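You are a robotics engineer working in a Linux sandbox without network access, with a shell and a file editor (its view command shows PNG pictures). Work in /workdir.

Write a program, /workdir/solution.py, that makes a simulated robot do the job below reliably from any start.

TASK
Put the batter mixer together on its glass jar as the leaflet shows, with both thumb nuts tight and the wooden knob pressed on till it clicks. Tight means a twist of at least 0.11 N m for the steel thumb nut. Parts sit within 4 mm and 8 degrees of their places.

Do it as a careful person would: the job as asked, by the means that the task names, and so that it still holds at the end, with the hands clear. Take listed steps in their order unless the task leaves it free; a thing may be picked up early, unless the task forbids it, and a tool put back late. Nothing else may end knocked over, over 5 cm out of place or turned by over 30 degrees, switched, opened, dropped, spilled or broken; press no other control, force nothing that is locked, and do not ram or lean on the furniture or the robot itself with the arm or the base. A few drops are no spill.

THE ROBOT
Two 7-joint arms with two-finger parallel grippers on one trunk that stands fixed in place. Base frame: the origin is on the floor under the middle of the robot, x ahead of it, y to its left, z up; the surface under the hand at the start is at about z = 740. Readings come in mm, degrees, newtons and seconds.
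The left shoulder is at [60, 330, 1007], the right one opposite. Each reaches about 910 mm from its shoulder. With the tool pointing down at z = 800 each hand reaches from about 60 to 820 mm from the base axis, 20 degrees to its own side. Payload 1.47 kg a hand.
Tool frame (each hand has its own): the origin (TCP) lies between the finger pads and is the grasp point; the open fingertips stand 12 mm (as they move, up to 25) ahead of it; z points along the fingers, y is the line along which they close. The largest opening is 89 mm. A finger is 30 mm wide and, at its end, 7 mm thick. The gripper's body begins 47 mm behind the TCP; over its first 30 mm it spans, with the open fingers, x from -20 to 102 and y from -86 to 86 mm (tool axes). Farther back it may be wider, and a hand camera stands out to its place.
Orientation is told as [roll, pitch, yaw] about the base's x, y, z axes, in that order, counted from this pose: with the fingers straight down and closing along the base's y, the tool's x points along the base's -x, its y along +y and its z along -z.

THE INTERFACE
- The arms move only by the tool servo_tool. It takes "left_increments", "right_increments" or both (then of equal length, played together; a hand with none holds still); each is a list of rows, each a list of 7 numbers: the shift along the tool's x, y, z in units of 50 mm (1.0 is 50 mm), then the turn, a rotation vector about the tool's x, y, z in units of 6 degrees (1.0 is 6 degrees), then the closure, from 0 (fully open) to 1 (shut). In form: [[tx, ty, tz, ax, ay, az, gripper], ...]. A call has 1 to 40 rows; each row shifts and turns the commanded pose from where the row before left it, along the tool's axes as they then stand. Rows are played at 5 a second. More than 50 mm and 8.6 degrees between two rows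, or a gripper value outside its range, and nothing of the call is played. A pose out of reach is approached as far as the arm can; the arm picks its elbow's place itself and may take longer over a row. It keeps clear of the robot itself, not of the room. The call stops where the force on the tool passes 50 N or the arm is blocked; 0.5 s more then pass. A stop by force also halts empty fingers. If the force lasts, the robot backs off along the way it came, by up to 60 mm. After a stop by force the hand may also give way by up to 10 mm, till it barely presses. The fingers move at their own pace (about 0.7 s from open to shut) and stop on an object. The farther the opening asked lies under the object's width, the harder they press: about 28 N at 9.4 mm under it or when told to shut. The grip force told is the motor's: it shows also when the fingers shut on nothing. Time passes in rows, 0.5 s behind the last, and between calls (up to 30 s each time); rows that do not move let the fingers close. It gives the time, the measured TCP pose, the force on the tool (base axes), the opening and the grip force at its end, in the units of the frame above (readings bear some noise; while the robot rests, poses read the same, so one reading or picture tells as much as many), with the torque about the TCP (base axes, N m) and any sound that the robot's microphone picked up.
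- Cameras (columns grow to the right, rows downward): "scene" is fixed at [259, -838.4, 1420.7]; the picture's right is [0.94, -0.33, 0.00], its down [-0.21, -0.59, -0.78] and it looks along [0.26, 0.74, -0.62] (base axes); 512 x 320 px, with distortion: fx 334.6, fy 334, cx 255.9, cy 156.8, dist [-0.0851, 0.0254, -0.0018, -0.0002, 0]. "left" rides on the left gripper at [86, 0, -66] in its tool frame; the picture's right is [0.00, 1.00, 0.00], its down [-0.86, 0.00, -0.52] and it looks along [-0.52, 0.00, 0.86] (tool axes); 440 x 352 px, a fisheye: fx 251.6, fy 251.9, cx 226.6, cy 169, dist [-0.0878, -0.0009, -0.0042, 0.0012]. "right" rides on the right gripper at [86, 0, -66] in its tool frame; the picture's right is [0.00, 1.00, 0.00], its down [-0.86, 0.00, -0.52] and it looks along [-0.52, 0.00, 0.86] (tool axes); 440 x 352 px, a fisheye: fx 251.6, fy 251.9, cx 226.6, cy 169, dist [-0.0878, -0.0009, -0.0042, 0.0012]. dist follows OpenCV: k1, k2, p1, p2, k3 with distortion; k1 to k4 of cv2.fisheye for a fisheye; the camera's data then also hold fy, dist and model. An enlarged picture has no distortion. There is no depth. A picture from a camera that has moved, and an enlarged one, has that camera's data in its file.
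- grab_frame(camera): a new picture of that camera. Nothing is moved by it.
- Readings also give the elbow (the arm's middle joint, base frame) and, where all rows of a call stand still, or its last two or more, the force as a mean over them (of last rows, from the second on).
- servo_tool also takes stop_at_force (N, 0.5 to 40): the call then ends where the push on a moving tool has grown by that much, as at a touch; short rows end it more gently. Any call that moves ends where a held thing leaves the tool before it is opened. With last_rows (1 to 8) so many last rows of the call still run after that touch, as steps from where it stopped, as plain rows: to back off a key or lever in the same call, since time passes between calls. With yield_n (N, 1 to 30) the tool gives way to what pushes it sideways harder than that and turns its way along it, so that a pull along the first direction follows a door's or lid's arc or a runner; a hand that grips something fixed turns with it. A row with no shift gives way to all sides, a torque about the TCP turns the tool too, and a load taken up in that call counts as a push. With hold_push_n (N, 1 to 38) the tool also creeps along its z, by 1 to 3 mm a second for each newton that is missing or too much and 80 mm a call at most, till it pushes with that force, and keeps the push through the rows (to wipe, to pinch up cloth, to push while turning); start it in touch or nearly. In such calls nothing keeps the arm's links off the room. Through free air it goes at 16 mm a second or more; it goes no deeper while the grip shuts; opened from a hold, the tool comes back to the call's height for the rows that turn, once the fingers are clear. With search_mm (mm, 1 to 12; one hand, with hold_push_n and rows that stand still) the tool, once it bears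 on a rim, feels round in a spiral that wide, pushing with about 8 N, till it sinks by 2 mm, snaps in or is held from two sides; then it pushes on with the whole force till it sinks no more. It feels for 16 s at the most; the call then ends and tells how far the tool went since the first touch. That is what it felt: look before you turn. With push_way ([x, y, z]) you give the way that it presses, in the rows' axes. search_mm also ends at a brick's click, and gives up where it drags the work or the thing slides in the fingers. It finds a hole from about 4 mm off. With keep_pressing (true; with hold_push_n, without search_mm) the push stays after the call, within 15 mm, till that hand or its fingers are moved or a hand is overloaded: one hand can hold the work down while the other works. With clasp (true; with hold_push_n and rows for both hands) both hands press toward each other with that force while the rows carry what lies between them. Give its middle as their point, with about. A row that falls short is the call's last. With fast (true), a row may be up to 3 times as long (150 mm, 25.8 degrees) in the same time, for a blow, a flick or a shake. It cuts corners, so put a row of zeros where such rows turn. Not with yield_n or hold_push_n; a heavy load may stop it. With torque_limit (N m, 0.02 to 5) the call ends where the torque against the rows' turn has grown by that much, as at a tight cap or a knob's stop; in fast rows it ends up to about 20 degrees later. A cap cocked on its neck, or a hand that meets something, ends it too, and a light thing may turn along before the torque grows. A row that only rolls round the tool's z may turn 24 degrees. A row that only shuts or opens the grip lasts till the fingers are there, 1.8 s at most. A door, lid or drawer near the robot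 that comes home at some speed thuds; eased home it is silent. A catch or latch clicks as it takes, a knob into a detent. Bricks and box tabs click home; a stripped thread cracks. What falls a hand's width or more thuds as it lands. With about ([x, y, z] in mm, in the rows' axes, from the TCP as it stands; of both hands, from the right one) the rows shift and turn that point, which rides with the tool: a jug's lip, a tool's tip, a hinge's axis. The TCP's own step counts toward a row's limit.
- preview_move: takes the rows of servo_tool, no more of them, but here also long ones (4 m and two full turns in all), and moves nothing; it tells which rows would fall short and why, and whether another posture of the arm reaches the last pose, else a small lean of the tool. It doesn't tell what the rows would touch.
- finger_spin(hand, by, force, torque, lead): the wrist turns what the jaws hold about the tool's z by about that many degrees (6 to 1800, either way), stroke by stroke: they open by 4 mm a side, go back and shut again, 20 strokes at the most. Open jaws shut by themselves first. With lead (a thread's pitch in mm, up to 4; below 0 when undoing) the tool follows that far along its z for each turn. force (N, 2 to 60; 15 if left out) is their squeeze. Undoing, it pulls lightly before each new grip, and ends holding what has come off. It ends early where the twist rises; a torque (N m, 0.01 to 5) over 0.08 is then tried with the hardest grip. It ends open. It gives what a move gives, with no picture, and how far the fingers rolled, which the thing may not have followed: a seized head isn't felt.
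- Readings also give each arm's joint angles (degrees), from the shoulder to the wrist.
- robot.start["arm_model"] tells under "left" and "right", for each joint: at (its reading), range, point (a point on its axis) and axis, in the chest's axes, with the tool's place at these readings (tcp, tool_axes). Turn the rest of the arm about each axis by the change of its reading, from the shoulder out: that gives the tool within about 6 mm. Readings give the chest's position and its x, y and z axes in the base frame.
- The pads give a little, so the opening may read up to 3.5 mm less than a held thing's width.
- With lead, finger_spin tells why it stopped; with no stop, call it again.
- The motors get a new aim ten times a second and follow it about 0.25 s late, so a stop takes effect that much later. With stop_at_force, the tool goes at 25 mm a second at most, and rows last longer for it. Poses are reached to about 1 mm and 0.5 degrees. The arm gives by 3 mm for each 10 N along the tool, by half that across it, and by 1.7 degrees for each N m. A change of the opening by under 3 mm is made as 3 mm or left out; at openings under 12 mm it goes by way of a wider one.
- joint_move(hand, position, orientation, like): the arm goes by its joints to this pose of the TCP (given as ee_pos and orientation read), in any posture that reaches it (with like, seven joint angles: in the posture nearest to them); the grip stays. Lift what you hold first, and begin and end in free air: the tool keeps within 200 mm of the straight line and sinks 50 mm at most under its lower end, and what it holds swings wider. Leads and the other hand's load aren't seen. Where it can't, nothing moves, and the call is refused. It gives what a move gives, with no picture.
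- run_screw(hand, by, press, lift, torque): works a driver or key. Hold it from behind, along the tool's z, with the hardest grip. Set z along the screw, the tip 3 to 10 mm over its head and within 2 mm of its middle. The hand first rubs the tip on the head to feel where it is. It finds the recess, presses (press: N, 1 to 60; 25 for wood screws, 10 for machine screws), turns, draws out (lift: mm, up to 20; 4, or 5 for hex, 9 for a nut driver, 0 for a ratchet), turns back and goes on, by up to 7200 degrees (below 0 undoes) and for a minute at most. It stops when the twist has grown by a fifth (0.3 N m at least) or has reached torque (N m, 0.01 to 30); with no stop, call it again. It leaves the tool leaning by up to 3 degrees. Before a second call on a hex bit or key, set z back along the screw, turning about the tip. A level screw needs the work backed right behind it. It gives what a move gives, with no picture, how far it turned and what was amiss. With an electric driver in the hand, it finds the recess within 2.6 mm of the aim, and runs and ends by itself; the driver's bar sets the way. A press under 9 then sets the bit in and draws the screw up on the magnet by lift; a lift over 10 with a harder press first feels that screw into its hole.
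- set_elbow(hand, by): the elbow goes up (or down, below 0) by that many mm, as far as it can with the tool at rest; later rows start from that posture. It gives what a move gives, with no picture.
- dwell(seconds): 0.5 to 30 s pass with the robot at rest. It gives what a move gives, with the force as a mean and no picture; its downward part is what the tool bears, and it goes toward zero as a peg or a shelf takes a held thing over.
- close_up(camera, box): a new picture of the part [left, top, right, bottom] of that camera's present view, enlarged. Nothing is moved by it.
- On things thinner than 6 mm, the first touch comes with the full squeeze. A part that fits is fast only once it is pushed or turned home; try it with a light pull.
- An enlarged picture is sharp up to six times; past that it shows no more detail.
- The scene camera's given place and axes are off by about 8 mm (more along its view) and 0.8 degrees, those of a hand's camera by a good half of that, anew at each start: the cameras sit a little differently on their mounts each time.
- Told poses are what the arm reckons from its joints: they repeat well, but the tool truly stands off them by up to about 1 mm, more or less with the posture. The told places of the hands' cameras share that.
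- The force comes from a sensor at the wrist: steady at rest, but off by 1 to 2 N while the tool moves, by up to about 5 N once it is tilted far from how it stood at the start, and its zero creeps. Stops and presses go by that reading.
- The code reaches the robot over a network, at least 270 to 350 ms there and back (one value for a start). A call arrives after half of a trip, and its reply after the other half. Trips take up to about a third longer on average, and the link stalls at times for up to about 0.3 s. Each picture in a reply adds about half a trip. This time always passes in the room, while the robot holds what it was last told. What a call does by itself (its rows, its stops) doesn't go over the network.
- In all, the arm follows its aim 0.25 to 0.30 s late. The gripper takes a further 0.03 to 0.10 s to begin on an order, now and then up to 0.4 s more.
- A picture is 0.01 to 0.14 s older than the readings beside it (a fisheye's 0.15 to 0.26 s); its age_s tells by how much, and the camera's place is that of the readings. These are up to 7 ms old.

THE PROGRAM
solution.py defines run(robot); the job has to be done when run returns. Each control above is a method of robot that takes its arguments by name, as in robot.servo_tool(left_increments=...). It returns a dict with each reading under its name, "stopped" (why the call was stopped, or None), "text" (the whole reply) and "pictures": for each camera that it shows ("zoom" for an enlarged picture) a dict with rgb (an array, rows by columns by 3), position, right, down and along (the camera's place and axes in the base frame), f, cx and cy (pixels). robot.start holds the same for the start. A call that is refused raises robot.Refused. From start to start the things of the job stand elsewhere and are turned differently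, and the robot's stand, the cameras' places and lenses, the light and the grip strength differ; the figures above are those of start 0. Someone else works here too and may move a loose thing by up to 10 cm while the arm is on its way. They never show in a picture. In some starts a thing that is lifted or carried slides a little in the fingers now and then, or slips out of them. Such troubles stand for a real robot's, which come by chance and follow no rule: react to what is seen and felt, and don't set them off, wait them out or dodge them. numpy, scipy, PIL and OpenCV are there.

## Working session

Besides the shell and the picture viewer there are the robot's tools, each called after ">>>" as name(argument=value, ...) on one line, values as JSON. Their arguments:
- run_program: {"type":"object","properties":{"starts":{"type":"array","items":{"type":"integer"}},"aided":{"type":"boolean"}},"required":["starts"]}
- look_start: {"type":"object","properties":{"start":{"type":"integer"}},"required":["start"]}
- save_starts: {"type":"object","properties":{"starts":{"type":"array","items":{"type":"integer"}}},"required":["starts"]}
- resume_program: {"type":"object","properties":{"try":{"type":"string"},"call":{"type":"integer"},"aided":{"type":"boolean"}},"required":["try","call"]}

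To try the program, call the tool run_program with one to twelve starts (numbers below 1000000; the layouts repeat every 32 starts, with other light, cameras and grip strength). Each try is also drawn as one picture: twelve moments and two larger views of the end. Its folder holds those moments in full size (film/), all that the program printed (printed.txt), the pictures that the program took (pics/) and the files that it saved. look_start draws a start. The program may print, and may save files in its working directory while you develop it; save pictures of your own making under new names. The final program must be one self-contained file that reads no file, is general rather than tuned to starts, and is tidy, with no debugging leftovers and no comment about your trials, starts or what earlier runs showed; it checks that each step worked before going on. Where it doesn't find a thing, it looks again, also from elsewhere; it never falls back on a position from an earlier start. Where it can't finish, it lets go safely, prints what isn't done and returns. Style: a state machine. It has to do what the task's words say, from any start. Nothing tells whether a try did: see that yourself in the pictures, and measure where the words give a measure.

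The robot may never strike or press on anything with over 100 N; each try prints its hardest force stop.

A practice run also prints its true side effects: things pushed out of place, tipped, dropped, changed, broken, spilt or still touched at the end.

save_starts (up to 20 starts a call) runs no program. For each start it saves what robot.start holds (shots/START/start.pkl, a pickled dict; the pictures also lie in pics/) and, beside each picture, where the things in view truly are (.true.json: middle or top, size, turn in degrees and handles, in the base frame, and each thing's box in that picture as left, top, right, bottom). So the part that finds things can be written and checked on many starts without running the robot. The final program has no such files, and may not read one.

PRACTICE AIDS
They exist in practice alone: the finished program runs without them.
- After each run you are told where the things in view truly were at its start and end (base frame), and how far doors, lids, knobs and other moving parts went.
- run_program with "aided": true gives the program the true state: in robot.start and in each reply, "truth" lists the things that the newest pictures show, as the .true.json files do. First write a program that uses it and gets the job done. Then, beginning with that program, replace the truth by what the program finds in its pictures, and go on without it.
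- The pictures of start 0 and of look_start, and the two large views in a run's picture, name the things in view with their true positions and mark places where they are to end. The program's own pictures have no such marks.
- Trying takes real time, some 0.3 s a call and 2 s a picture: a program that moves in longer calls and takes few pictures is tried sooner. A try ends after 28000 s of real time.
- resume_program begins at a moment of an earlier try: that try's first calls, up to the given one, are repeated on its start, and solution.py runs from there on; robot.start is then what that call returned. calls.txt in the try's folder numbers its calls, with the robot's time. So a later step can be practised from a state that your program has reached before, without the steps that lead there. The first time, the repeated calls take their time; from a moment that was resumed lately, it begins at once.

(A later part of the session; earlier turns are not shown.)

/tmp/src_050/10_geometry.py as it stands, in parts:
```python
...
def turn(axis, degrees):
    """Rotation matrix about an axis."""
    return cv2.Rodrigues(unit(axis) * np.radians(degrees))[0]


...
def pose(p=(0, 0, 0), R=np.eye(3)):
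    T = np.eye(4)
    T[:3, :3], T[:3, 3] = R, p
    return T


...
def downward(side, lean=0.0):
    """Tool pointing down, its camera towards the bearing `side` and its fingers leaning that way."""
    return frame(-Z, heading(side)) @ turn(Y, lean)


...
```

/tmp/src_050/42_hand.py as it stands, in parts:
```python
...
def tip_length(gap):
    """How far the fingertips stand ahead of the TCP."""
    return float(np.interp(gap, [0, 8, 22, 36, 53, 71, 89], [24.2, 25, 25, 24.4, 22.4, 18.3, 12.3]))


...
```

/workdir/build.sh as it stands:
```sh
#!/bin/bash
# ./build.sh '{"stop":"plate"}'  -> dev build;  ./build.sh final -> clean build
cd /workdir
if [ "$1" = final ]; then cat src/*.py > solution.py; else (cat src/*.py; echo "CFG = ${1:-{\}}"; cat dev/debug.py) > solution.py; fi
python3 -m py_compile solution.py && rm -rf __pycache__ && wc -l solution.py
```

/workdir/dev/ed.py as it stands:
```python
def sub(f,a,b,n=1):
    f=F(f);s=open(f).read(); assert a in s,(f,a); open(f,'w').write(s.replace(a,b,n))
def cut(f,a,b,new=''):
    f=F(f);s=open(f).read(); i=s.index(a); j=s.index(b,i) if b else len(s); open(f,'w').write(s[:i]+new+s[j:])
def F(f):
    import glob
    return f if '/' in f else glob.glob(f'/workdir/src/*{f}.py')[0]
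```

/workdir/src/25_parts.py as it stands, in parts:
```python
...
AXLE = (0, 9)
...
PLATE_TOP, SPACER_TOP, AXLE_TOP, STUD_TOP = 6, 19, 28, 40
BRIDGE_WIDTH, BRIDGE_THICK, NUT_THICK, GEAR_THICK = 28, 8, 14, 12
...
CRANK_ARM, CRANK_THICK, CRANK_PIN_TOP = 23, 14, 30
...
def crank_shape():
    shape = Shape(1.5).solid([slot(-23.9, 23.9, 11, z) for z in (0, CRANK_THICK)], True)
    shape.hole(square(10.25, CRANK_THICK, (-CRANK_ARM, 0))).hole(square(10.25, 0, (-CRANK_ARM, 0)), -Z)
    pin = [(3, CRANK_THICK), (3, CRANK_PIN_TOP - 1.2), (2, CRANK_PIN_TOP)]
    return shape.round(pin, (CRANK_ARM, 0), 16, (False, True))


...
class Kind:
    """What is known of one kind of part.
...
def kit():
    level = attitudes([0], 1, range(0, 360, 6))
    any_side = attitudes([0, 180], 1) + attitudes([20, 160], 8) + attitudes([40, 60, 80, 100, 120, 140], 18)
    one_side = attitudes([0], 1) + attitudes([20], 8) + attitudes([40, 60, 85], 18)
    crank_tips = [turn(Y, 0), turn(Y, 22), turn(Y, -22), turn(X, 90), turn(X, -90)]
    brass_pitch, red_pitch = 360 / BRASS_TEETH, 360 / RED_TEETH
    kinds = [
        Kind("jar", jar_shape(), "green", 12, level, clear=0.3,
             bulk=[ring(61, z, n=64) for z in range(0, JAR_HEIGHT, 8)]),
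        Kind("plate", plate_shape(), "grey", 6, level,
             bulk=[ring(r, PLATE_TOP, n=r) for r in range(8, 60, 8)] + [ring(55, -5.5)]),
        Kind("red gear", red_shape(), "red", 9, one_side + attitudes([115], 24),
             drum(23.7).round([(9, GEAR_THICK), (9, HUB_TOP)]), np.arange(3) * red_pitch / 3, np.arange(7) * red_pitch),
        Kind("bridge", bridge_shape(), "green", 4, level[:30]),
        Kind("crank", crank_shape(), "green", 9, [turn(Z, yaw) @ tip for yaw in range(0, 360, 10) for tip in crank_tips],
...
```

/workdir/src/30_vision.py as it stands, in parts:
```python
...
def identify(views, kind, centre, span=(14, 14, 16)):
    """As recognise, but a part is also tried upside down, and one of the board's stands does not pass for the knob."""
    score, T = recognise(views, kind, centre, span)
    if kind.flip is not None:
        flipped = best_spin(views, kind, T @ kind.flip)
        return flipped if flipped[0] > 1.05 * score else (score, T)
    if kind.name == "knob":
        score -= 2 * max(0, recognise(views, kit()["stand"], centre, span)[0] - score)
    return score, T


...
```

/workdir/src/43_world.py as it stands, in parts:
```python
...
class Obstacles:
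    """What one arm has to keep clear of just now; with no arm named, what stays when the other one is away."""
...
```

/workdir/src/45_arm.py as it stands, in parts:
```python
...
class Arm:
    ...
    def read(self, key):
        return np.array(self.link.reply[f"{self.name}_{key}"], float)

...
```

```bash
cd /workdir; export OMP_NUM_THREADS=1; python3 - <<'E'
exec(open('dev/ed.py').read())
sub('vision','flipped[0] > 1.05 * score','flipped[0] > 1.12 * score')
E
awk '{if(length($0)>120)print FILENAME":"FNR": "$0}' src/*.py; cat src/45_arm.py
```

```text
src/25_parts.py:147:         Kind("crank", crank_shape(), "green", 9, [turn(Z, yaw) @ tip for yaw in range(0, 360, 10) for tip in crank_tips],
src/70_job.py:630:         """Turn the plate back, which the tightening has twisted on the jar, by shutting the jaws square on the bridge."""
src/70_job.py:632:         square, obstacles = self.world.built["plate"].T @ pose(R=turn(Z, -self.world.twist)), Obstacles(self.world, None)
src/70_job.py:633:         tools = [square @ pose([*AXLE, SPACER_TOP + 2.5 + tip_length(BRIDGE_WIDTH)], downward(side)) for side in (0, 180)]
# ---------------------------------------------------------------- one arm

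TOOL_AT_REST = np.diag([-1.0, 1.0, -1.0])
JOINT_MARGIN, LEAST_SLACK, SHARED_ROOM, TOUCH = 8, 8, 40, 5


class Refusal(Trouble):
    """The robot would not take a call."""


class Link:
    """The robot and its latest readings."""

    def __init__(self, robot):
        self.robot, self.reply, self.picture, self.sounds = robot, dict(robot.start), None, ""

    def call(self, control, **arguments):
        try:
            reply = getattr(self.robot, control)(**arguments)
        except self.robot.Refused as refusal:
            raise Refusal(f"{control} was refused: {refusal}") from refusal
        self.reply.update(reply)
        self.picture = reply["pictures"].get("zoom")
        self.sounds += f" {reply['heard']}" if "heard" in reply else ""
        return reply["stopped"]


class Arm:
    """Moves one hand clear of the things in the world, and looks with its camera."""

    def __init__(self, link, name, world, dice):
        start = link.reply
        self.link, self.name, self.world, self.dice = link, name, world, dice
        self.chain = Chain(start["arm_model"][name], pose(start["chest position"], np.array(start["chest axes"]).T))
        self.lens, self.correction, self.zeros = start["pictures"][name], np.eye(4), np.zeros(7)
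        self.mount = inv(self.tool) @ camera_pose(self.lens)
        self.home = pose([400, 1.7 * self.chain.shoulder[1], 1100], downward(0))
        self.aim, self.closure = self.tool, 0.0
        self.held, self.grip, self.width = None, None, 0.0
        self.postures, self.shunned, self.stuck = {}, [], False

    def read(self, key):
        return np.array(self.link.reply[f"{self.name}_{key}"], float)

    @property
    def joints(self):
        return self.read("joint angles")

    @property
    def tool(self):
        """Where the tool is: its told pose, corrected for the zeros of the joints."""
        R = Rotation.from_euler("xyz", self.read("orientation"), degrees=True).as_matrix()
        return bend(self.chain.forward(self.joints)[1:], self.zeros) @ pose(self.read("ee_pos"), R @ TOOL_AT_REST)

    @property
    def gap(self):
        return float(self.read("finger_gap"))

    def load(self, T):
        """Points of the held part, with the tool at T."""
        return np.zeros((0, 3)) if self.held is None else apply(T @ self.grip, self.held.kind.cloud[::3])

    # -- what can be reached

    def posture(self, T):
        """The easiest posture that reaches T, or None."""
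        if self.chain.slack(T) < LEAST_SLACK:
            return None
        key = (*np.round(T[:3, 3] / 8), *np.round(T[:3, :3].ravel() * 12))
        if key not in self.postures:
            found = [q for q in self.chain.postures(T) if self.within_limits(q, JOINT_MARGIN + 6)]
            self.postures[key] = min(found, key=lambda q: self.chain.strain(q)[0], default=None)
        return self.postures[key]

    def within_limits(self, q, margin):
        return (q > self.chain.low + margin).all() and (q < self.chain.high - margin).all()

    def forearm_room(self, obstacles, q):
        forearm = self.chain.links(q)[1]
        things = min(obstacles.from_points(forearm[:, :3]), self.world.headroom(forearm[:, :3]).min()) - 60
        return min(things, clearance(forearm, obstacles.robot) + SHARED_ROOM)

    def effort(self, obstacles, T):
        """How hard T is for the arm; infinite if it is out of reach."""
        q, room = self.posture(T), clearance(apply(T, hand(40).points), obstacles.robot)
        if q is None or room < 0 or self.forearm_room(obstacles, q) < 10:
            return np.inf
        failures = sum(norm(S[:3, 3] - T[:3, 3]) < 120 and turn_between(S, T) < 12 for S in self.shunned)
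        return self.chain.strain(q)[0] + max(0, 45 - self.chain.slack(T)) / 15 + max(0, 25 - room) / 3 + 10 * failures

    def elbow_room(self, T, other, S):
        """Least distance between this arm at T and the other at S, hand against hand aside."""
        mine, theirs = np.vstack(self.chain.links(self.posture(T))), np.vstack(other.chain.links(other.posture(S)))
        return min(clearance(mine, theirs) + SHARED_ROOM,
                   clearance(apply(T, hand(40).points), theirs), clearance(apply(S, hand(40).points), mine))

    def room(self, obstacles, T):
        """Least distance of the hand at T, and of what it holds, from anything."""
        load, gap = self.load(T), self.gap
        return min(obstacles.from_hand(T, gap), obstacles.under_hand(T, gap),
                   obstacles.from_points(load), self.world.headroom(load).min(initial=30),
                   clearance(apply(T, hand(gap).points), obstacles.robot))

    def follow(self, obstacles, q, way, margin):
        """Posture in which straight moves through some poses end, or None if they are not free.

        Only over a cramped start or end may the way be as cramped.
        """
        ends = [(S, self.room(obstacles, S)) for S in (way[0], way[-1])]
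        for A, B in zip(way, way[1:]):
            for T in between(A, B, int(max(norm(B[:3, 3] - A[:3, 3]) / 15, turn_between(A, B) / 6)) + 1):
                q = self.chain.descend(T, q, relax=False)
                if q is None or not self.within_limits(q, JOINT_MARGIN):
                    return None
                need = min(max(room, norm((T - S)[:2, 3]) / 8 + turn_between(S, T) / 4) for S, room in ends)
                if self.room(obstacles, T) < min(margin, need) - 1 or self.forearm_room(obstacles, q) < 0:
                    return None
        return q

    def can_swing(self, obstacles, q, end, margin):
        """Whether the way by the joints between two postures is free, even if it sags in its middle."""
        postures, sags = np.linspace(q, end, 30), 4 * margin * np.sin(np.linspace(0, np.pi, 30))
        rooms = [min(self.room(obstacles, shifted(self.chain.forward(q)[0], -sag * Z)),
                     self.forearm_room(obstacles, q) + 20) for q, sag in zip(postures, sags)]
        return min(rooms) >= max(min(margin + 8, rooms[0], rooms[-1]) - 1, 2)

    def detour(self, obstacles, q, end):
        """A posture drawn by lot by way of which the joints get freely from q to the end; None if it will not do."""
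        via = q + (end - q) * self.dice.random(7) + self.dice.normal(0, 10, 7)
        start, place, finish = (self.chain.forward(posture)[0][:3, 3] for posture in (q, via, end))
        near = norm(place - (start + finish) / 2) < 300 and place[2] > min(start[2], finish[2])
        if near and self.within_limits(via, JOINT_MARGIN + 6):
            if self.can_swing(obstacles, q, via, 12) and self.can_swing(obstacles, via, end, 12):
                return via
        return None

    def raised(self, T, extra):
        """T, lifted till the hand and its load are well over everything that stands on the table."""
        lowest = np.vstack([apply(T, hand(self.gap).points), self.load(T)])[:, 2].min()
        T = shifted(T, Z * max(0, self.world.top() + 55 + extra - lowest))
        for _ in range(6):
            if self.chain.slack(T) < 3 * LEAST_SLACK:
                T = shifted(T, 15 * unit((self.chain.shoulder - T[:3, 3]) * [1, 1, 0]))
        return T

    def ways_up(self, T):
        """Ways from T to a pose over everything: straight up, or first back along the fingers."""
        backed = [T @ pose([0, 0, -back]) for back in (0, 60, 25)]
        return [[T, S, self.raised(S, extra)] for extra in (0, 90) for S in backed]

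    def route(self, T, by_joints):
        """The legs of a free way to T, each a pose and, if it is gone by the joints, a posture.

        An arm that has just found no way also tries detours.
        """
        obstacles, here, q, best = Obstacles(self.world, self), self.tool, self.joints, self.posture(T)
        if best is None:
            raise Blocked(f"the {self.name} arm does not reach there")

        def straight(start, way):
            end = None if by_joints else self.follow(obstacles, start, way, margin)
            return end is not None and self.chain.strain(end)[0] < self.chain.strain(best)[0] + 0.5

        for margin in (12, 6, 2):
            if straight(q, [here, T]):
                return [(T, None)]
            exits = [(way[1:], self.follow(obstacles, q, way, margin)) for way in self.ways_up(here)] + [([here], q)]
            entries = [(way[::-1], self.chain.descend(way[-1], best)) for way in self.ways_up(T)] + [([T], best)]
            exits = [(way, end) for way, end in exits[::-1 if by_joints else 1] if end is not None]
            entries = [(way, start) for way, start in entries
                       if start is not None and self.follow(obstacles, start, way, margin) is not None]
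            for (out, q_up), (down, q_over) in itertools.product(exits, entries):
                crossing = self.follow(obstacles, q_up, [out[-1], down[0]], margin)
                if crossing is not None and straight(crossing, down):
                    return [(S, None) for S in out + down]
                if self.can_swing(obstacles, q_up, q_over, margin):
                    return [(S, None) for S in out] + [(down[0], q_over)] + [(S, None) for S in down[1:]]
        pairs = itertools.product(exits, [(down, q_over) for down, q_over in entries if len(down) > 1])
        for (out, q_up), (down, q_over) in itertools.islice(itertools.cycle(pairs), 400 if self.stuck else 0):
            via = self.detour(obstacles, q_up, q_over)
            if via is not None:
                swings = [(self.chain.forward(via)[0], via), (down[0], q_over)]
                return [(S, None) for S in out] + swings + [(S, None) for S in down[1:]]
        raise Blocked(f"no free way for the {self.name} arm")

    # -- moves

    def call(self, control, **arguments):
        """Work a control of this arm, and see that it has not lost what it holds."""
        stopped = self.link.call(control, **arguments)
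        if self.held is not None and self.gap < 1.5:
            part, self.held, self.aim = self.held, None, self.tool
            raise Dropped(part, self.aim[:3, 3])
        return stopped

    def go(self, T, gap=None):
        """Take the hand to T through free air; empty jaws are first set to a gap."""
        if gap is not None:
            self.ready_jaws(gap)
        try:
            if not any(all(self.leg(S, q) for S, q in self.route(T, by_joints)) for by_joints in (False, True)):
                raise Blocked(f"the {self.name} hand did not get where it was sent")
        except Blocked:
            self.shunned.append(T)
            self.stuck = True
            raise
        self.stuck = False

    def ready_jaws(self, gap):
        """Set the jaws to a gap, if they are empty; higher up if there is no room for that here."""
        if self.held is None and abs(self.gap - gap) > 3:
            obstacles = Obstacles(self.world, self)
            if min(obstacles.from_hand(self.tool, width) for width in np.linspace(self.gap, gap, 4)[1:]) < 4:
                self.go(self.raised(self.tool, 0))
            self.jaws(gap)

    def leg(self, T, q):
        """Go to T, straight or into a posture. Gives whether the hand got there."""
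        if q is None and norm(T[:3, 3] - self.aim[:3, 3]) < 1 and turn_between(T, self.aim) < 0.4:
            return True
        stopped = self.line(T) if q is None else self.swing(T, q)
        self.aim = self.tool
        if stopped:
            raise Lost(f"the {self.name} hand met something on its way")
        return norm(self.aim[:3, 3] - T[:3, 3]) < 10 and turn_between(self.aim, T) < 4

    def joint_move(self, T, q):
        angles = Rotation.from_matrix(T[:3, :3] @ TOOL_AT_REST).as_euler("xyz", degrees=True)
        stopped = self.call("joint_move", hand=self.name, position=T[:3, 3].tolist(), orientation=angles.tolist(),
                            like=q.tolist())
        self.aim = self.tool
        return stopped

    def swing(self, T, q):
        """Go to T by the joints. If the robot will not, go the same way in short stages."""
        with contextlib.suppress(Refusal):
            return self.joint_move(T, q)
        stages = np.linspace(self.joints, q, 7)[1:]
        for S, stage in zip([self.chain.forward(stage)[0] for stage in stages[:-1]] + [T], stages):
            try:
                stopped = self.joint_move(S, stage)
            except Refusal:
                stopped = self.line(S)
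            if stopped or norm(self.tool[:3, 3] - S[:3, 3]) > 30:
                break
        return stopped

    def line(self, *targets, step=25.0, rest=1, **options):
        """Move the commanded pose straight to each target in turn. Gives the reason if the move was stopped."""
        poses = [self.aim]
        for T in targets:
            count = max(norm(T[:3, 3] - poses[-1][:3, 3]) / step, turn_between(poses[-1], T) / min(7, 1 + step / 2))
            poses += between(poses[-1], T, min(int(count) + 1, 41 - rest - len(poses)))
        moves = [inv(A) @ B for A, B in zip(poses, poses[1:])] + [np.eye(4)] * rest
        rows = [[*(move[:3, 3] / 50), *(rotvec(move[:3, :3]) / 6), self.closure] for move in moves]
        stopped = self.call("servo_tool", **{f"{self.name}_increments": np.round(rows, 7).tolist()}, **options)
        self.aim = self.tool if stopped else poses[-1]
        return stopped

    def settle(self, T):
        """Bring the hand, which is near T, right onto it. Gives the offset of the commanded pose."""
        for _ in range(3):
            if norm(T[:3, 3] - self.tool[:3, 3]) > 0.25 or turn_between(T, self.tool) > 0.15:
                self.line(T @ inv(self.tool) @ self.aim, step=4, rest=2)
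        return self.aim @ inv(self.tool)

    def lower(self, T):
        """Lower the hand gently to T, or till it touches something. Gives how far over T it is then."""
        if self.aim[2, 3] - T[2, 3] < 50 or not self.line(shifted(T, 25 * Z), step=4, rest=0, stop_at_force=TOUCH):
            self.line(T, step=1.5, stop_at_force=TOUCH)
        return self.tool[2, 3] - T[2, 3]

    def sink(self, T, near):
        """Lower the hand to within `near` of T; wherever it lands on a rim, try again close by."""
        if self.lower(T) < near:
            return True
        for shift in np.vstack([ring(0.8, 0, n=6), ring(1.6, 0, n=8, phase=20)]):
            lift = self.tool[2, 3] - T[2, 3] + 2.5
            self.line(shifted(self.aim, 2.5 * Z), shifted(T, shift + lift * Z), step=1.5)
            if self.lower(shifted(T, shift)) < near:
                return True
        return False

    def bear_down(self, T, force, enough=lambda: False):
        """Lower the hand onto what is at T and press on it, up to that force. Gives the force reached."""
        free, pressed = self.read("force")[2], 0.0
        self.lower(T)
        while pressed < force and self.aim[2, 3] > T[2, 3] - 1.2 * force - 5 and not enough():
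            if self.line(shifted(self.aim, -min(3, 0.6 + (force - pressed) / 5) * Z), step=1, rest=2):
                break
            pressed = self.read("force")[2] - free
        return pressed

    @contextlib.contextmanager
    def leaning(self, T, force):
        """Keep the shut fingers pressed down on what is at T; they come and go along their own length."""
        hover = shifted(T, 15 * Z)
        self.go(hover @ pose([0, 0, -70]), 0)
        try:
            self.line(hover, step=6, stop_at_force=2 * TOUCH)
            if self.bear_down(self.settle(shifted(T, 8 * Z)) @ T, force) < force or abs(self.tool[2, 3] - T[2, 3]) > 7:
                raise Trouble(f"the {self.name} fingers did not come to rest on the mixer")
            yield
        finally:
            self.line(hover, hover @ pose([0, 0, -70]), step=6)

    @contextlib.contextmanager
    def astride(self, T, gap):
        """Keep the open jaws down at T; they come and go from above. Yields the offset of the commanded pose."""
        self.go(shifted(T, APPROACH * Z), gap)
        offset = self.settle(shifted(T, 25 * Z))
        try:
            if self.lower(offset @ T) > 3:
                raise Trouble(f"the {self.name} fingers met something on their way down")
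            yield offset
            self.jaws(gap)
        finally:
            self.line(shifted(self.aim, APPROACH * Z), step=6)

    def jaws(self, gap):
        self.closure = float(np.clip(1 - gap / FULL_GAP, 0, 1))
        self.link.call("servo_tool", **{f"{self.name}_increments": [[0.0] * 6 + [self.closure]]})

    def spin(self, degrees, torque):
        """Screw what is between the jaws on or off. Gives whether the twist reached that torque."""
        stopped = self.call("finger_spin", hand=self.name, by=degrees, lead=float(np.copysign(THREAD_PITCH, degrees)),
                            torque=torque)
        self.aim, self.closure = self.tool, 1 - self.gap / FULL_GAP
        return "torque asked for" in (stopped or "")

    # -- looking

    def look(self, point, radius, unscreened=()):
        """Enlarged picture of the ball round a point. Things that are not to count as in the way may be named."""
        local = apply(inv(self.tool @ self.mount @ self.correction), point)
        flat = local[:2] / local[2]
        half = radius / local[2] * np.sqrt(1 + flat ** 2)
        rim = lens_project(self.lens, np.array([[*(flat + half * s), 1] for s in ((-1, 0), (0, -1), (1, 0), (0, 1))]))
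        size = np.array(self.lens["rgb"].shape[1::-1])
        low, high = np.clip(rim.min(0), 0, size - 20), np.clip(rim.max(0), 20, size)
        self.link.call("close_up", camera=self.name, box=[*low.tolist(), *high.tolist()])
        screens = [(thing.kind.shape, thing.T) for thing in self.world.built.values() if thing not in unscreened]
        for arm in self.world.arms:
            screens += finger_screens(arm.tool, arm.gap)
            if arm.held not in (None, *unscreened):
                screens.append((arm.held.kind.shape, arm.tool @ arm.grip))
        return View(self.link.picture, self.name, self.tool @ self.mount, self.correction, screens)

    def tour(self, point, radius, count, variety=0.0):
        """Go to so many places from which a thing shows from different sides, and yield at each."""
        self.ready_jaws(FULL_GAP)
        obstacles, earlier = Obstacles(self.world, self), []
        sight = turn(Y, 0 if self.held is None else 22) @ self.mount[:3, 2]
        for i in range(count):
            distance = 150 + 1.3 * radius + 90 * variety * (i % 2)
            options = []
            for side, tilt in itertools.product(range(0, 360, 30), (-32, -20, 0, 20, 32)):
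                R = downward(side, angle(sight, Z) + tilt)
                way, T = R @ sight, pose(point - R @ (distance * sight + self.mount[:3, 3]), R)
                back = next((d for d in range(0, 161, 20) if self.room(obstacles, shifted(T, -d * way)) > 20), None)
                if back is None:
                    continue
                T = shifted(T, -back * way)
                clear = obstacles.from_points(point - np.outer(np.arange(radius + 30, distance, 10), way))
                cost = back / 50 + max(0, 25 - clear) / 6 + turn_between(self.aim, T) / 90 + abs(abs(tilt) - 20) / 40
                cost += max(0, 45 - min([angle(way, w) for w, _ in earlier], default=45)) / 6
                cost += variety * max(0, 70 - min([turn_between(T, S) for _, S in earlier], default=70)) / 10
                options.append((cost + 0.6 * self.dice.random(), way, T))
            options.sort(key=first)
            reachable = ((cost + self.effort(obstacles, T), way, T) for cost, way, T in options)
            best = itertools.islice((option for option in reachable if option[0] < np.inf), 5)
            for _, way, T in sorted(best, key=first):
                with contextlib.suppress(Blocked):
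                    self.go(T)
                    break
            else:
                raise Trouble(f"the {self.name} camera gets no view")
            earlier.append((way, T))
            yield
```

```bash
cd /workdir; export OMP_NUM_THREADS=1; python3 - <<'E'
exec(open('dev/ed.py').read())
sub('parts','''        Kind("crank", crank_shape(), "green", 9, [turn(Z, yaw) @ tip for yaw in range(0, 360, 10) for tip in crank_tips],
             flip=pose([0, 0, CRANK_THICK], turn(X, 180))),''','''        Kind("crank", crank_shape(), "green", 9, crank_lies, flip=pose([0, 0, CRANK_THICK], turn(X, 180))),''')
sub('parts','''    crank_tips = [turn(Y, 0), turn(Y, 22), turn(Y, -22), turn(X, 90), turn(X, -90)]
''','''    crank_tips = [turn(Y, 0), turn(Y, 22), turn(Y, -22), turn(X, 90), turn(X, -90)]
    crank_lies = [turn(Z, yaw) @ tip for yaw in range(0, 360, 10) for tip in crank_tips]
''')
sub('job','''        """Turn the plate back, which the tightening has twisted on the jar, by shutting the jaws square on the bridge."""
        self.squarings += 1
        square, obstacles = self.world.built["plate"].T @ pose(R=turn(Z, -self.world.twist)), Obstacles(self.world, None)
        tools = [square @ pose([*AXLE, SPACER_TOP + 2.5 + tip_length(BRIDGE_WIDTH)], downward(side)) for side in (0, 180)]
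''','''        """Undo the twist that the tightening has given the plate, by shutting the jaws square on the bridge."""
        self.squarings += 1
        square = self.world.built["plate"].T @ pose(R=turn(Z, -self.world.twist))
        obstacles, middle = Obstacles(self.world, None), [*AXLE, SPACER_TOP + 2.5 + tip_length(BRIDGE_WIDTH)]
        tools = [square @ pose(middle, downward(side)) for side in (0, 180)]
''')
E
awk '{if(length($0)>120)print FILENAME":"FNR": "$0}' src/*.py; cat dev/debug.py | head -150; ls runs | tail -10
```

```text
# ======== dev layer
import pickle, os, time, sys, traceback, json
np.set_printoptions(precision=2, suppress=True, linewidth=200)
N = dict(calls=0, fit=0, t0=time.time())
JOB = [None]
LOG = open('log.txt', 'w')
def log(*a): print(*a, file=LOG, flush=True)
_call = Link.call
def call(self, control, **kw):
    try: s = _call(self, control, **kw)
    except Trouble as t: log('   refused', t); raise
    N['calls'] += 1
    r = self.reply
    snd = r.get('sound') or r.get('sounds')
    extra = {k: v for k, v in kw.items() if 'increments' not in k and k not in ('position', 'orientation', 'like', 'box', 'camera')}
    if s or control not in ('servo_tool', 'close_up') or extra or 'heard' in r['text']:
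        h = kw.get('hand') or ('left' if 'left_increments' in kw else 'right')
        log(f"   #{N['calls']} {control} {h} {extra} pos {np.array(r[h+'_ee_pos'])} F {np.array(r[h+'_force'])} M {np.array(r[h+'_wrist_torque'])} gap {r[h+'_finger_gap']} stop={s}",
            [l for l in r['text'].split('\n') if 'heard' in l or 'olled' in l])
    N['last'] = r['text']
    if CFG.get('text') and control in CFG['text']: log(r['text'])
    for k in [k for k in r if 'times;' in k or 'stopped in' in k]: del r[k]
    return s
Link.call = call
_go = Arm.go
def go(self, T, gap=None):
    t = time.time()
    try: _go(self, T, gap)
    except Blocked as b:
        log(f"   #{N['calls']} blocked {self.name} {b} from {self.tool[:3, 3]} to {T[:3, 3]} {T[:3, 2]} {T[:3, 0]}"); dump(JOB[0], 'blocked', (self.name, T)); raise
Arm.go = go
_ln = Arm.line
def line(self, *a, **k):
    s = _ln(self, *a, **k); T = a[-1]; e = self.tool[:3, 3] - self.aim[:3, 3]
    if norm(e) > 1.8 or turn_between(self.tool, self.aim) > .7: log(f"   #{N['calls']} off {self.name} {e} {turn_between(self.tool, self.aim):.1f} at {T[:3, 3]}", [l[:200] for l in N['last'].split('\n') if 'reach' in l or 'would' in l], self.joints if norm(e) > 8 else '')
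    return s
Arm.line = line
def overlay(tag, views, kind, T, a):
    N['fit'] += 1
    ims = []
    for v in views[:3]:
        im = v.rgb.copy()
        for u in v.visible(kind.shape, T)[1]: im[int(round(u[1])), int(round(u[0]))] = (255, 0, 0) if 'red' not in kind.name else (0, 255, 255)
        ims.append(cv2.resize(im, (440, 440)))
    os.makedirs('fit', exist_ok=True)
    cv2.imwrite(f"fit/{N['fit']:03d}.jpg", np.hstack(ims)[:, :, ::-1], [1, 92])
def wrap_fit(f):
    def g(views, kind, x, *a, **k):
        t = time.time(); score, T = f(views, kind, x, *a, **k)
        who = sys._getframe(1).f_code.co_name
        if who == '<genexpr>' and sys._getframe(2).f_code.co_name == 'locate': who = 'locate'
        if sys._getframe(2).f_code.co_name in ('examine', 'track_held') or who == 'track_held': return score, T
        if score < 0.36 and 'retrieve' in [sys._getframe(i).f_code.co_name for i in (1, 2, 3, 4)] and 'inspect' not in [sys._getframe(i).f_code.co_name for i in (1, 2, 3)]: return score, T
        overlay(who, views, kind, T, score)
        d = ''
        if isinstance(x, Prior):
            A = x.about[:3, :3]; d = f" d {(apply(T, kind.core) - apply(x.T, kind.core)) @ A} r {rotvec(T[:3, :3] @ x.T[:3, :3].T) @ A}"
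        log(f"  fit{N['fit']} {who} {views[0].name[0]} {kind.name} a={score:.2f} core {apply(T, kind.core)} tilt {angle(T[:3, 2], Z):.1f} yaw {bearing(T[:3, 0]):.1f}{d}")
        if CFG.get('keep', 1): pickle.dump((f.__name__, who, [(v.name, dict(rgb=cv2.imencode('.png', v.rgb)[1], **v.lens), v.told, v.camera, [(NAMES.get(id(s), 'finger'), at) for s, at in v.screens]) for v in views], kind.name, x if not isinstance(x, Prior) else (x.T, x.spread, x.about), a, k, score, T), open(f"fit/{N['fit']:03d}.pkl", 'wb'))
        return score, T
    return g
_track = track
NAMES = {id(k.shape): n for n, k in kit().items()}
recognise, track, seek = wrap_fit(recognise), wrap_fit(track), wrap_fit(seek)
_rl = recognise_level
def recognise_level(view, kind, c):
    global track
    keep, track = track, _track
    try: return wrap_fit(lambda V, k, c: _rl(V[0], k, c))([view], kind, c)
    finally: track = keep
_th = track_held
def track_held(view, kind, E, pads):
    score, T = _th(view, kind, E, pads); overlay('', [view], kind, T, score); A = pads[:3, :3]
    log(f"  fit{N['fit']} held {view.name[0]} {kind.name} a={score:.2f} core {apply(T, kind.core)} d {(apply(T @ inv(E), pads[:3, 3]) - pads[:3, 3]) @ A} r {rotvec(T[:3, :3] @ E[:3, :3].T) @ A}")
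    v = view; pickle.dump(('held', '', [(v.name, dict(rgb=cv2.imencode('.png', v.rgb)[1], **v.lens), v.told, v.camera, [(NAMES.get(id(s), 'finger'), at) for s, at in v.screens])], kind.name, E, (pads,), {}, score, T), open(f"fit/{N['fit']:03d}.pkl", 'wb'))
    return score, T
_cal = calibrate
def calibrate(kind, S):
    D, z, T, s = _cal(kind, S); log('  calibrated', len(S), D[:3, 3], rotvec(D[:3, :3]), np.degrees(z), T[:3, 3], 'stray %.2f' % s, 'a=%.2f' % agreement([x[0] for x in S], kind.shape, T)); return D, z, T, s
_pp = plan_pick
def plan_pick(world, arms, thing, *a):
    t = time.time(); p = _pp(world, arms, thing, *a)
    if p: T = thing.T @ p[2].T; log(f"  plan {p[1].name} cost {p[0]:.1f} gcost {p[2].cost:.1f} tilt {angle(T[:3, 2], -Z):.0f} side {bearing(T[:3, 0]):.0f} pitch {angle(p[2].T[:3, 2], -Z):.0f} g {p[2].T[:3, 3]} room {Obstacles(world, None, thing).from_hand(T, p[3]):.1f} open {p[3] - p[2].width:.0f} {time.time() - t:.1f}s")
    else: log(f'  plan none {time.time() - t:.1f}s')
    return p
_ts = Job.take_stock
def take_stock(self):
    pickle.dump({t: (v.name, dict(rgb=cv2.imencode('.png', v.rgb)[1], **v.lens), v.told, v.camera, []) for t, v in self.views.items()}, open(f'survey{self.surveys}.pkl', 'wb'))
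    _ts(self)
    log('  stock', '; '.join(f'{t.kind.name} {t.core[0]:.0f},{t.core[1]:.0f}' for t in self.world.things()), 'board', self.world.board[:3, 3], 'leaf', len(self.world.sheet) and self.world.sheet[24])
Job.take_stock = take_stock
class P(pickle.Pickler):
    def persistent_id(self, o):
        if isinstance(o, Kind): return ('kind', o.name)
        if isinstance(o, Step): return ('step', o.label)
        if isinstance(o, Link): return ('link', 0)
        if isinstance(o, Job): return ('job', 0)
        if isinstance(o, type) and globals().get(o.__name__) is o: return ('cls', o.__name__)
class U(pickle.Unpickler):
    def persistent_load(self, i):
        return {'kind': lambda: kit()[i[1]], 'step': lambda: [s for s in STEPS if s.label == i[1]][0], 'link': lambda: JOB[0].link, 'job': lambda: JOB[0], 'cls': lambda: globals()[i[1]]}[i[0]]()
def dump(self, name, extra=None):
    os.makedirs('state', exist_ok=True)
    keep = [a.postures for a in self.arms]
    for a in self.arms: a.postures = {}
    self.extra = extra
    with open(f"state/{N['calls']}_{name}.pkl", 'wb') as f: P(f).dump((name, {**self.__dict__, 'views': {}}, {k: v for k, v in self.link.reply.items() if k != 'pictures'}, N['fit']))
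    for a, k in zip(self.arms, keep): a.postures = k
_adv = Job.advance
def advance(self, state):
    name = state.__name__; label = self.todo[0].label if self.todo else 'end'
    log(f"== #{N['calls']} t={self.link.reply['time_s']:.0f} real={time.time() - N['t0']:.0f} {label}: {name}")
    dump(self, name)
    if CFG.get('stop') in (f'{label}:{name}', label): return None
    if CFG.get('fake') and name == 'fit' and not N.get('faked'):
        if 'fake' not in N: N['fake'] = np.random.default_rng(int(abs(self.world.built['jar'].core[:2]).sum()))
        if len(self.world.built) > 1 and N['fake'].random() < 0.18:
            N['faked'] = True; d = heading(N['fake'].random() * 360) * (30 + 50 * N['fake'].random()); c = self.world.built['jar'].core
            self.world.move_mixer(pose(c + d, turn(Z, N['fake'].normal(0, 15))) @ pose(-c), 0.0); self.site = self.world.base().core[:2]; log('   FAKE SHIFT', d)
    if CFG.get('hook') and CFG['hook'][0] == f'{label}:{name}':
        exec(open(CFG['hook'][1]).read(), globals()); return hook(self)
    return _adv(self, state)
Job.advance = advance
_rec = Job.recover
def recover(self, t):
    N['troubles'] = N.get('troubles', 0) + 1
    log('!! ', [f.name for f in traceback.extract_tb(t.__traceback__)][1:], t)
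    if N['troubles'] > CFG.get('troubles', 99): return None
    return _rec(self, t)
Job.recover = recover
if CFG.get('extra'): exec(open(CFG['extra']).read(), globals())
def run(robot):
    if CFG.get('resume'):
        job = JOB[0] = Job.__new__(Job); job.link = Link(robot)
        name, d, reply, N['fit'] = U(open(CFG['resume'], 'rb')).load()
        job.fastened = job.site = job.gauged = None; job.doubts = job.parked = job.squarings = 0; job.astray = False; job.views = {}; job.__dict__.update(d); job.world.__dict__.setdefault('bumps', []); job.world.__dict__.setdefault('twist', 0.0); job.link.reply = {**reply, **robot.start}
        for t in job.world.built.values(): t.T = pose(t.T[:3, 3], frame(t.T[:3, 2], t.T[:3, 0]))
        N['calls'] = int(os.path.basename(CFG['resume']).split('_')[0])
        if CFG.get('patch'): exec(CFG['patch'])
        state = getattr(job, CFG.get('state') or name)
        while state is not None: state = job.advance(state)
    else:
        JOB[0] = Job(robot); JOB[0].run()
049_start8
049_start9
050_start102
050_start106
050_start111
050_start113
050_start114
050_start115
050_start117
050_start118
```

```bash
cd /workdir; ./build.sh '{"troubles":16}'
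```

```text
2685 solution.py
```

>>> run_program(starts=[117,115,111,106])

```text
start 117: the program ran to its end; ended at 1977 s after 737 calls; force stops 0; side effects: none; picture: runs/051_start117/film.png
truly, at the start (base frame, mm): wire beater middle [630.0, 132.0, 756.0], turned -137.0 degrees; wire beater middle [551.0, 339.0, 771.0], turned 71.0 degrees; cream gear plate middle [309.0, 125.0, 775.0], turned -96.0 degrees; small brass gear middle [602.0, -152.0, 758.0], turned -95.0 degrees; small brass gear middle [581.0, -34.0, 758.0], turned -9.0 degrees; large red gear middle [480.0, -296.0, 779.0], turned 121.0 degrees; green bridge middle [470.0, -180.0, 764.0], turned -90.0 degrees; green crank middle [314.0, -169.0, 767.0], turned -5.0 degrees; steel thumb nut middle [355.0, -293.0, 759.0], turned -89.0 degrees; steel thumb nut middle [573.0, -310.0, 759.0], turned 3.0 degrees; wooden crank knob middle [289.0, -251.0, 764.0], turned -171.0 degrees; glass mixer jar middle [465.0, 20.0, 807.0], turned -90.0 degrees; oak parts board middle [445.0, 20.0, 754.0], turned -90.0 degrees
truly, at the end (base frame, mm): wire beater middle [451.0, 46.0, 823.0], turned 0.0 degrees; wire beater middle [450.0, -6.0, 823.0], turned -90.0 degrees; cream gear plate middle [467.0, 21.0, 879.0], turned -90.0 degrees; small brass gear middle [451.0, -5.0, 874.0], turned 89.0 degrees; small brass gear middle [451.0, 47.0, 874.0], turned 180.0 degrees; large red gear middle [477.0, 21.0, 895.0], turned 179.0 degrees; green bridge middle [477.0, 21.0, 885.0], turned -90.0 degrees; green crank middle [453.0, 21.0, 920.0], turned 178.0 degrees; steel thumb nut middle [476.0, -29.0, 896.0], turned -108.0 degrees; steel thumb nut middle [476.0, 71.0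, 896.0], turned 73.0 degrees; wooden crank knob middle [429.0, 21.0, 936.0], turned -34.0 degrees
beater 1: in place
beater 2: in place
plate: in place
brass gear 1: in place
brass gear 2: in place
red gear: in place
bridge: in place
thumb nut 1: in place
thumb nut 2: in place
crank: in place
knob: in place
The mixer is put together.

start 115: the program ran to its end; ended at 2033 s after 738 calls; force stops 0; side effects: none; picture: runs/051_start115/film.png
truly, at the start (base frame, mm): wire beater middle [619.0, 199.0, 771.0], turned -13.0 degrees; wire beater middle [606.0, 381.0, 771.0], turned 171.0 degrees; cream gear plate middle [459.0, 302.0, 775.0], turned -50.0 degrees; small brass gear middle [601.0, 110.0, 758.0], turned 25.0 degrees; small brass gear middle [690.0, 101.0, 758.0], turned 96.0 degrees; large red gear middle [675.0, -344.0, 779.0], turned -87.0 degrees; green bridge middle [570.0, -180.0, 764.0], turned -90.0 degrees; green crank middle [453.0, -161.0, 767.0], turned 85.0 degrees; steel thumb nut middle [602.0, -378.0, 759.0], turned 36.0 degrees; steel thumb nut middle [536.0, -359.0, 759.0], turned 135.0 degrees; wooden crank knob middle [765.0, -262.0, 752.0], turned 140.0 degrees; glass mixer jar middle [565.0, 20.0, 807.0], turned -90.0 degrees; oak parts board middle [545.0, 20.0, 754.0], turned -90.0 degrees
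truly, at the end (base frame, mm): wire beater middle [552.0, 45.0, 823.0], turned 0.0 degrees; wire beater middle [552.0, -6.0, 823.0], turned -91.0 degrees; cream gear plate middle [569.0, 20.0, 879.0], turned -90.0 degrees; small brass gear middle [552.0, -6.0, 874.0], turned -1.0 degrees; small brass gear middle [552.0, 46.0, 874.0], turned 179.0 degrees; large red gear middle [578.0, 19.0, 895.0], turned -90.0 degrees; green bridge middle [578.0, 20.0, 885.0], turned 90.0 degrees; green crank middle [555.0, 19.0, 921.0], turned -180.0 degrees; steel thumb nut middle [578.0, -30.0, 896.0], turned 13.0 degrees; steel thumb nut middle [578.0, 70.0, 896.0], turned -166.0 degrees; wooden crank knob middle [531.0, 19.0, 937.0], turned -100.0 degrees
beater 1: in place
beater 2: in place
plate: in place
brass gear 1: in place
brass gear 2: in place
red gear: in place
bridge: in place
thumb nut 1: in place
thumb nut 2: in place
crank: in place
knob: in place
The mixer is put together.

start 111: the program ran to its end; ended at 2311 s after 851 calls; force stops 0; side effects: none; picture: runs/051_start111/film.png
truly, at the start (base frame, mm): wire beater middle [639.0, 325.0, 771.0], turned 153.0 degrees; wire beater middle [691.0, -14.0, 767.0], turned 81.0 degrees; cream gear plate middle [511.0, 202.0, 775.0], turned -113.0 degrees; small brass gear middle [742.0, -356.0, 746.0], turned -82.0 degrees; small brass gear middle [602.0, 82.0, 758.0], turned -78.0 degrees; large red gear middle [398.0, -384.0, 779.0], turned 175.0 degrees; green bridge middle [570.0, -230.0, 764.0], turned -90.0 degrees; green crank middle [409.0, -233.0, 767.0], turned 176.0 degrees; steel thumb nut middle [506.0, -428.0, 759.0], turned 52.0 degrees; steel thumb nut middle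 [589.0, -371.0, 759.0], turned 72.0 degrees; wooden crank knob middle [416.0, -152.0, 764.0], turned -174.0 degrees; glass mixer jar middle [565.0, -30.0, 807.0], turned -90.0 degrees; oak parts board middle [545.0, -30.0, 754.0], turned -90.0 degrees
truly, at the end (base frame, mm): wire beater middle [551.0, -55.0, 823.0], turned -90.0 degrees; wire beater middle [551.0, -4.0, 823.0], turned 90.0 degrees; cream gear plate middle [568.0, -29.0, 879.0], turned -91.0 degrees; small brass gear middle [551.0, -54.0, 874.0], turned 179.0 degrees; small brass gear middle [552.0, -3.0, 874.0], turned 179.0 degrees; large red gear middle [577.0, -29.0, 895.0], turned -90.0 degrees; green bridge middle [577.0, -29.0, 885.0], turned -91.0 degrees; green crank middle [553.0, -29.0, 920.0], turned 180.0 degrees; steel thumb nut middle [576.0, -79.0, 896.0], turned 43.0 degrees; steel thumb nut middle [577.0, 21.0, 896.0], turned -48.0 degrees; wooden crank knob middle [530.0, -28.0, 936.0], turned -29.0 degrees
beater 1: in place
beater 2: in place
plate: in place
brass gear 1: in place
brass gear 2: the brass gear slipped out of the fingers
brass gear 2: the brass gear is not where it seemed to be
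brass gear 2: no grasp reaches the brass gear
brass gear 2: in place
red gear: in place
bridge: in place
thumb nut 1: in place
thumb nut 2: in place
crank: in place
knob: no knob was found
knob: in place
The mixer is put together.

start 106: the program ran to its end; ended at 2009 s after 743 calls; force stops 0; side effects: none; picture: runs/051_start106/film.png
truly, at the start (base frame, mm): wire beater middle [481.0, 220.0, 771.0], turned -109.0 degrees; wire beater middle [650.0, 328.0, 771.0], turned -132.0 degrees; cream gear plate middle [497.0, 351.0, 775.0], turned -18.0 degrees; small brass gear middle [440.0, -63.0, 758.0], turned 18.0 degrees; small brass gear middle [677.0, 159.0, 758.0], turned 35.0 degrees; large red gear middle [649.0, -345.0, 779.0], turned -68.0 degrees; green bridge middle [620.0, -130.0, 764.0], turned -90.0 degrees; green crank middle [561.0, -63.0, 767.0], turned -91.0 degrees; steel thumb nut middle [587.0, -246.0, 759.0], turned -172.0 degrees; steel thumb nut middle [473.0, -265.0, 759.0], turned -28.0 degrees; wooden crank knob middle [571.0, -129.0, 764.0], turned -32.0 degrees
truly, at the end (base frame, mm): wire beater middle [600.0, 44.0, 823.0], turned 1.0 degrees; wire beater middle [601.0, 96.0, 823.0], turned 0.0 degrees; cream gear plate middle [617.0, 69.0, 879.0], turned -91.0 degrees; small brass gear middle [601.0, 44.0, 874.0], turned 90.0 degrees; small brass gear middle [602.0, 96.0, 874.0], turned 180.0 degrees; large red gear middle [627.0, 69.0, 895.0], turned -1.0 degrees; green bridge middle [626.0, 68.0, 885.0], turned 90.0 degrees; green crank middle [603.0, 69.0, 920.0], turned 179.0 degrees; steel thumb nut middle [627.0, 119.0, 896.0], turned 105.0 degrees; steel thumb nut middle [626.0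, 19.0, 896.0], turned -15.0 degrees; wooden crank knob middle [580.0, 70.0, 936.0], turned 97.0 degrees
beater 1: in place
beater 2: in place
plate: in place
brass gear 1: in place
brass gear 2: in place
red gear: in place
bridge: in place
thumb nut 1: in place
thumb nut 2: in place
crank: in place
knob: in place
The mixer is put together.
```

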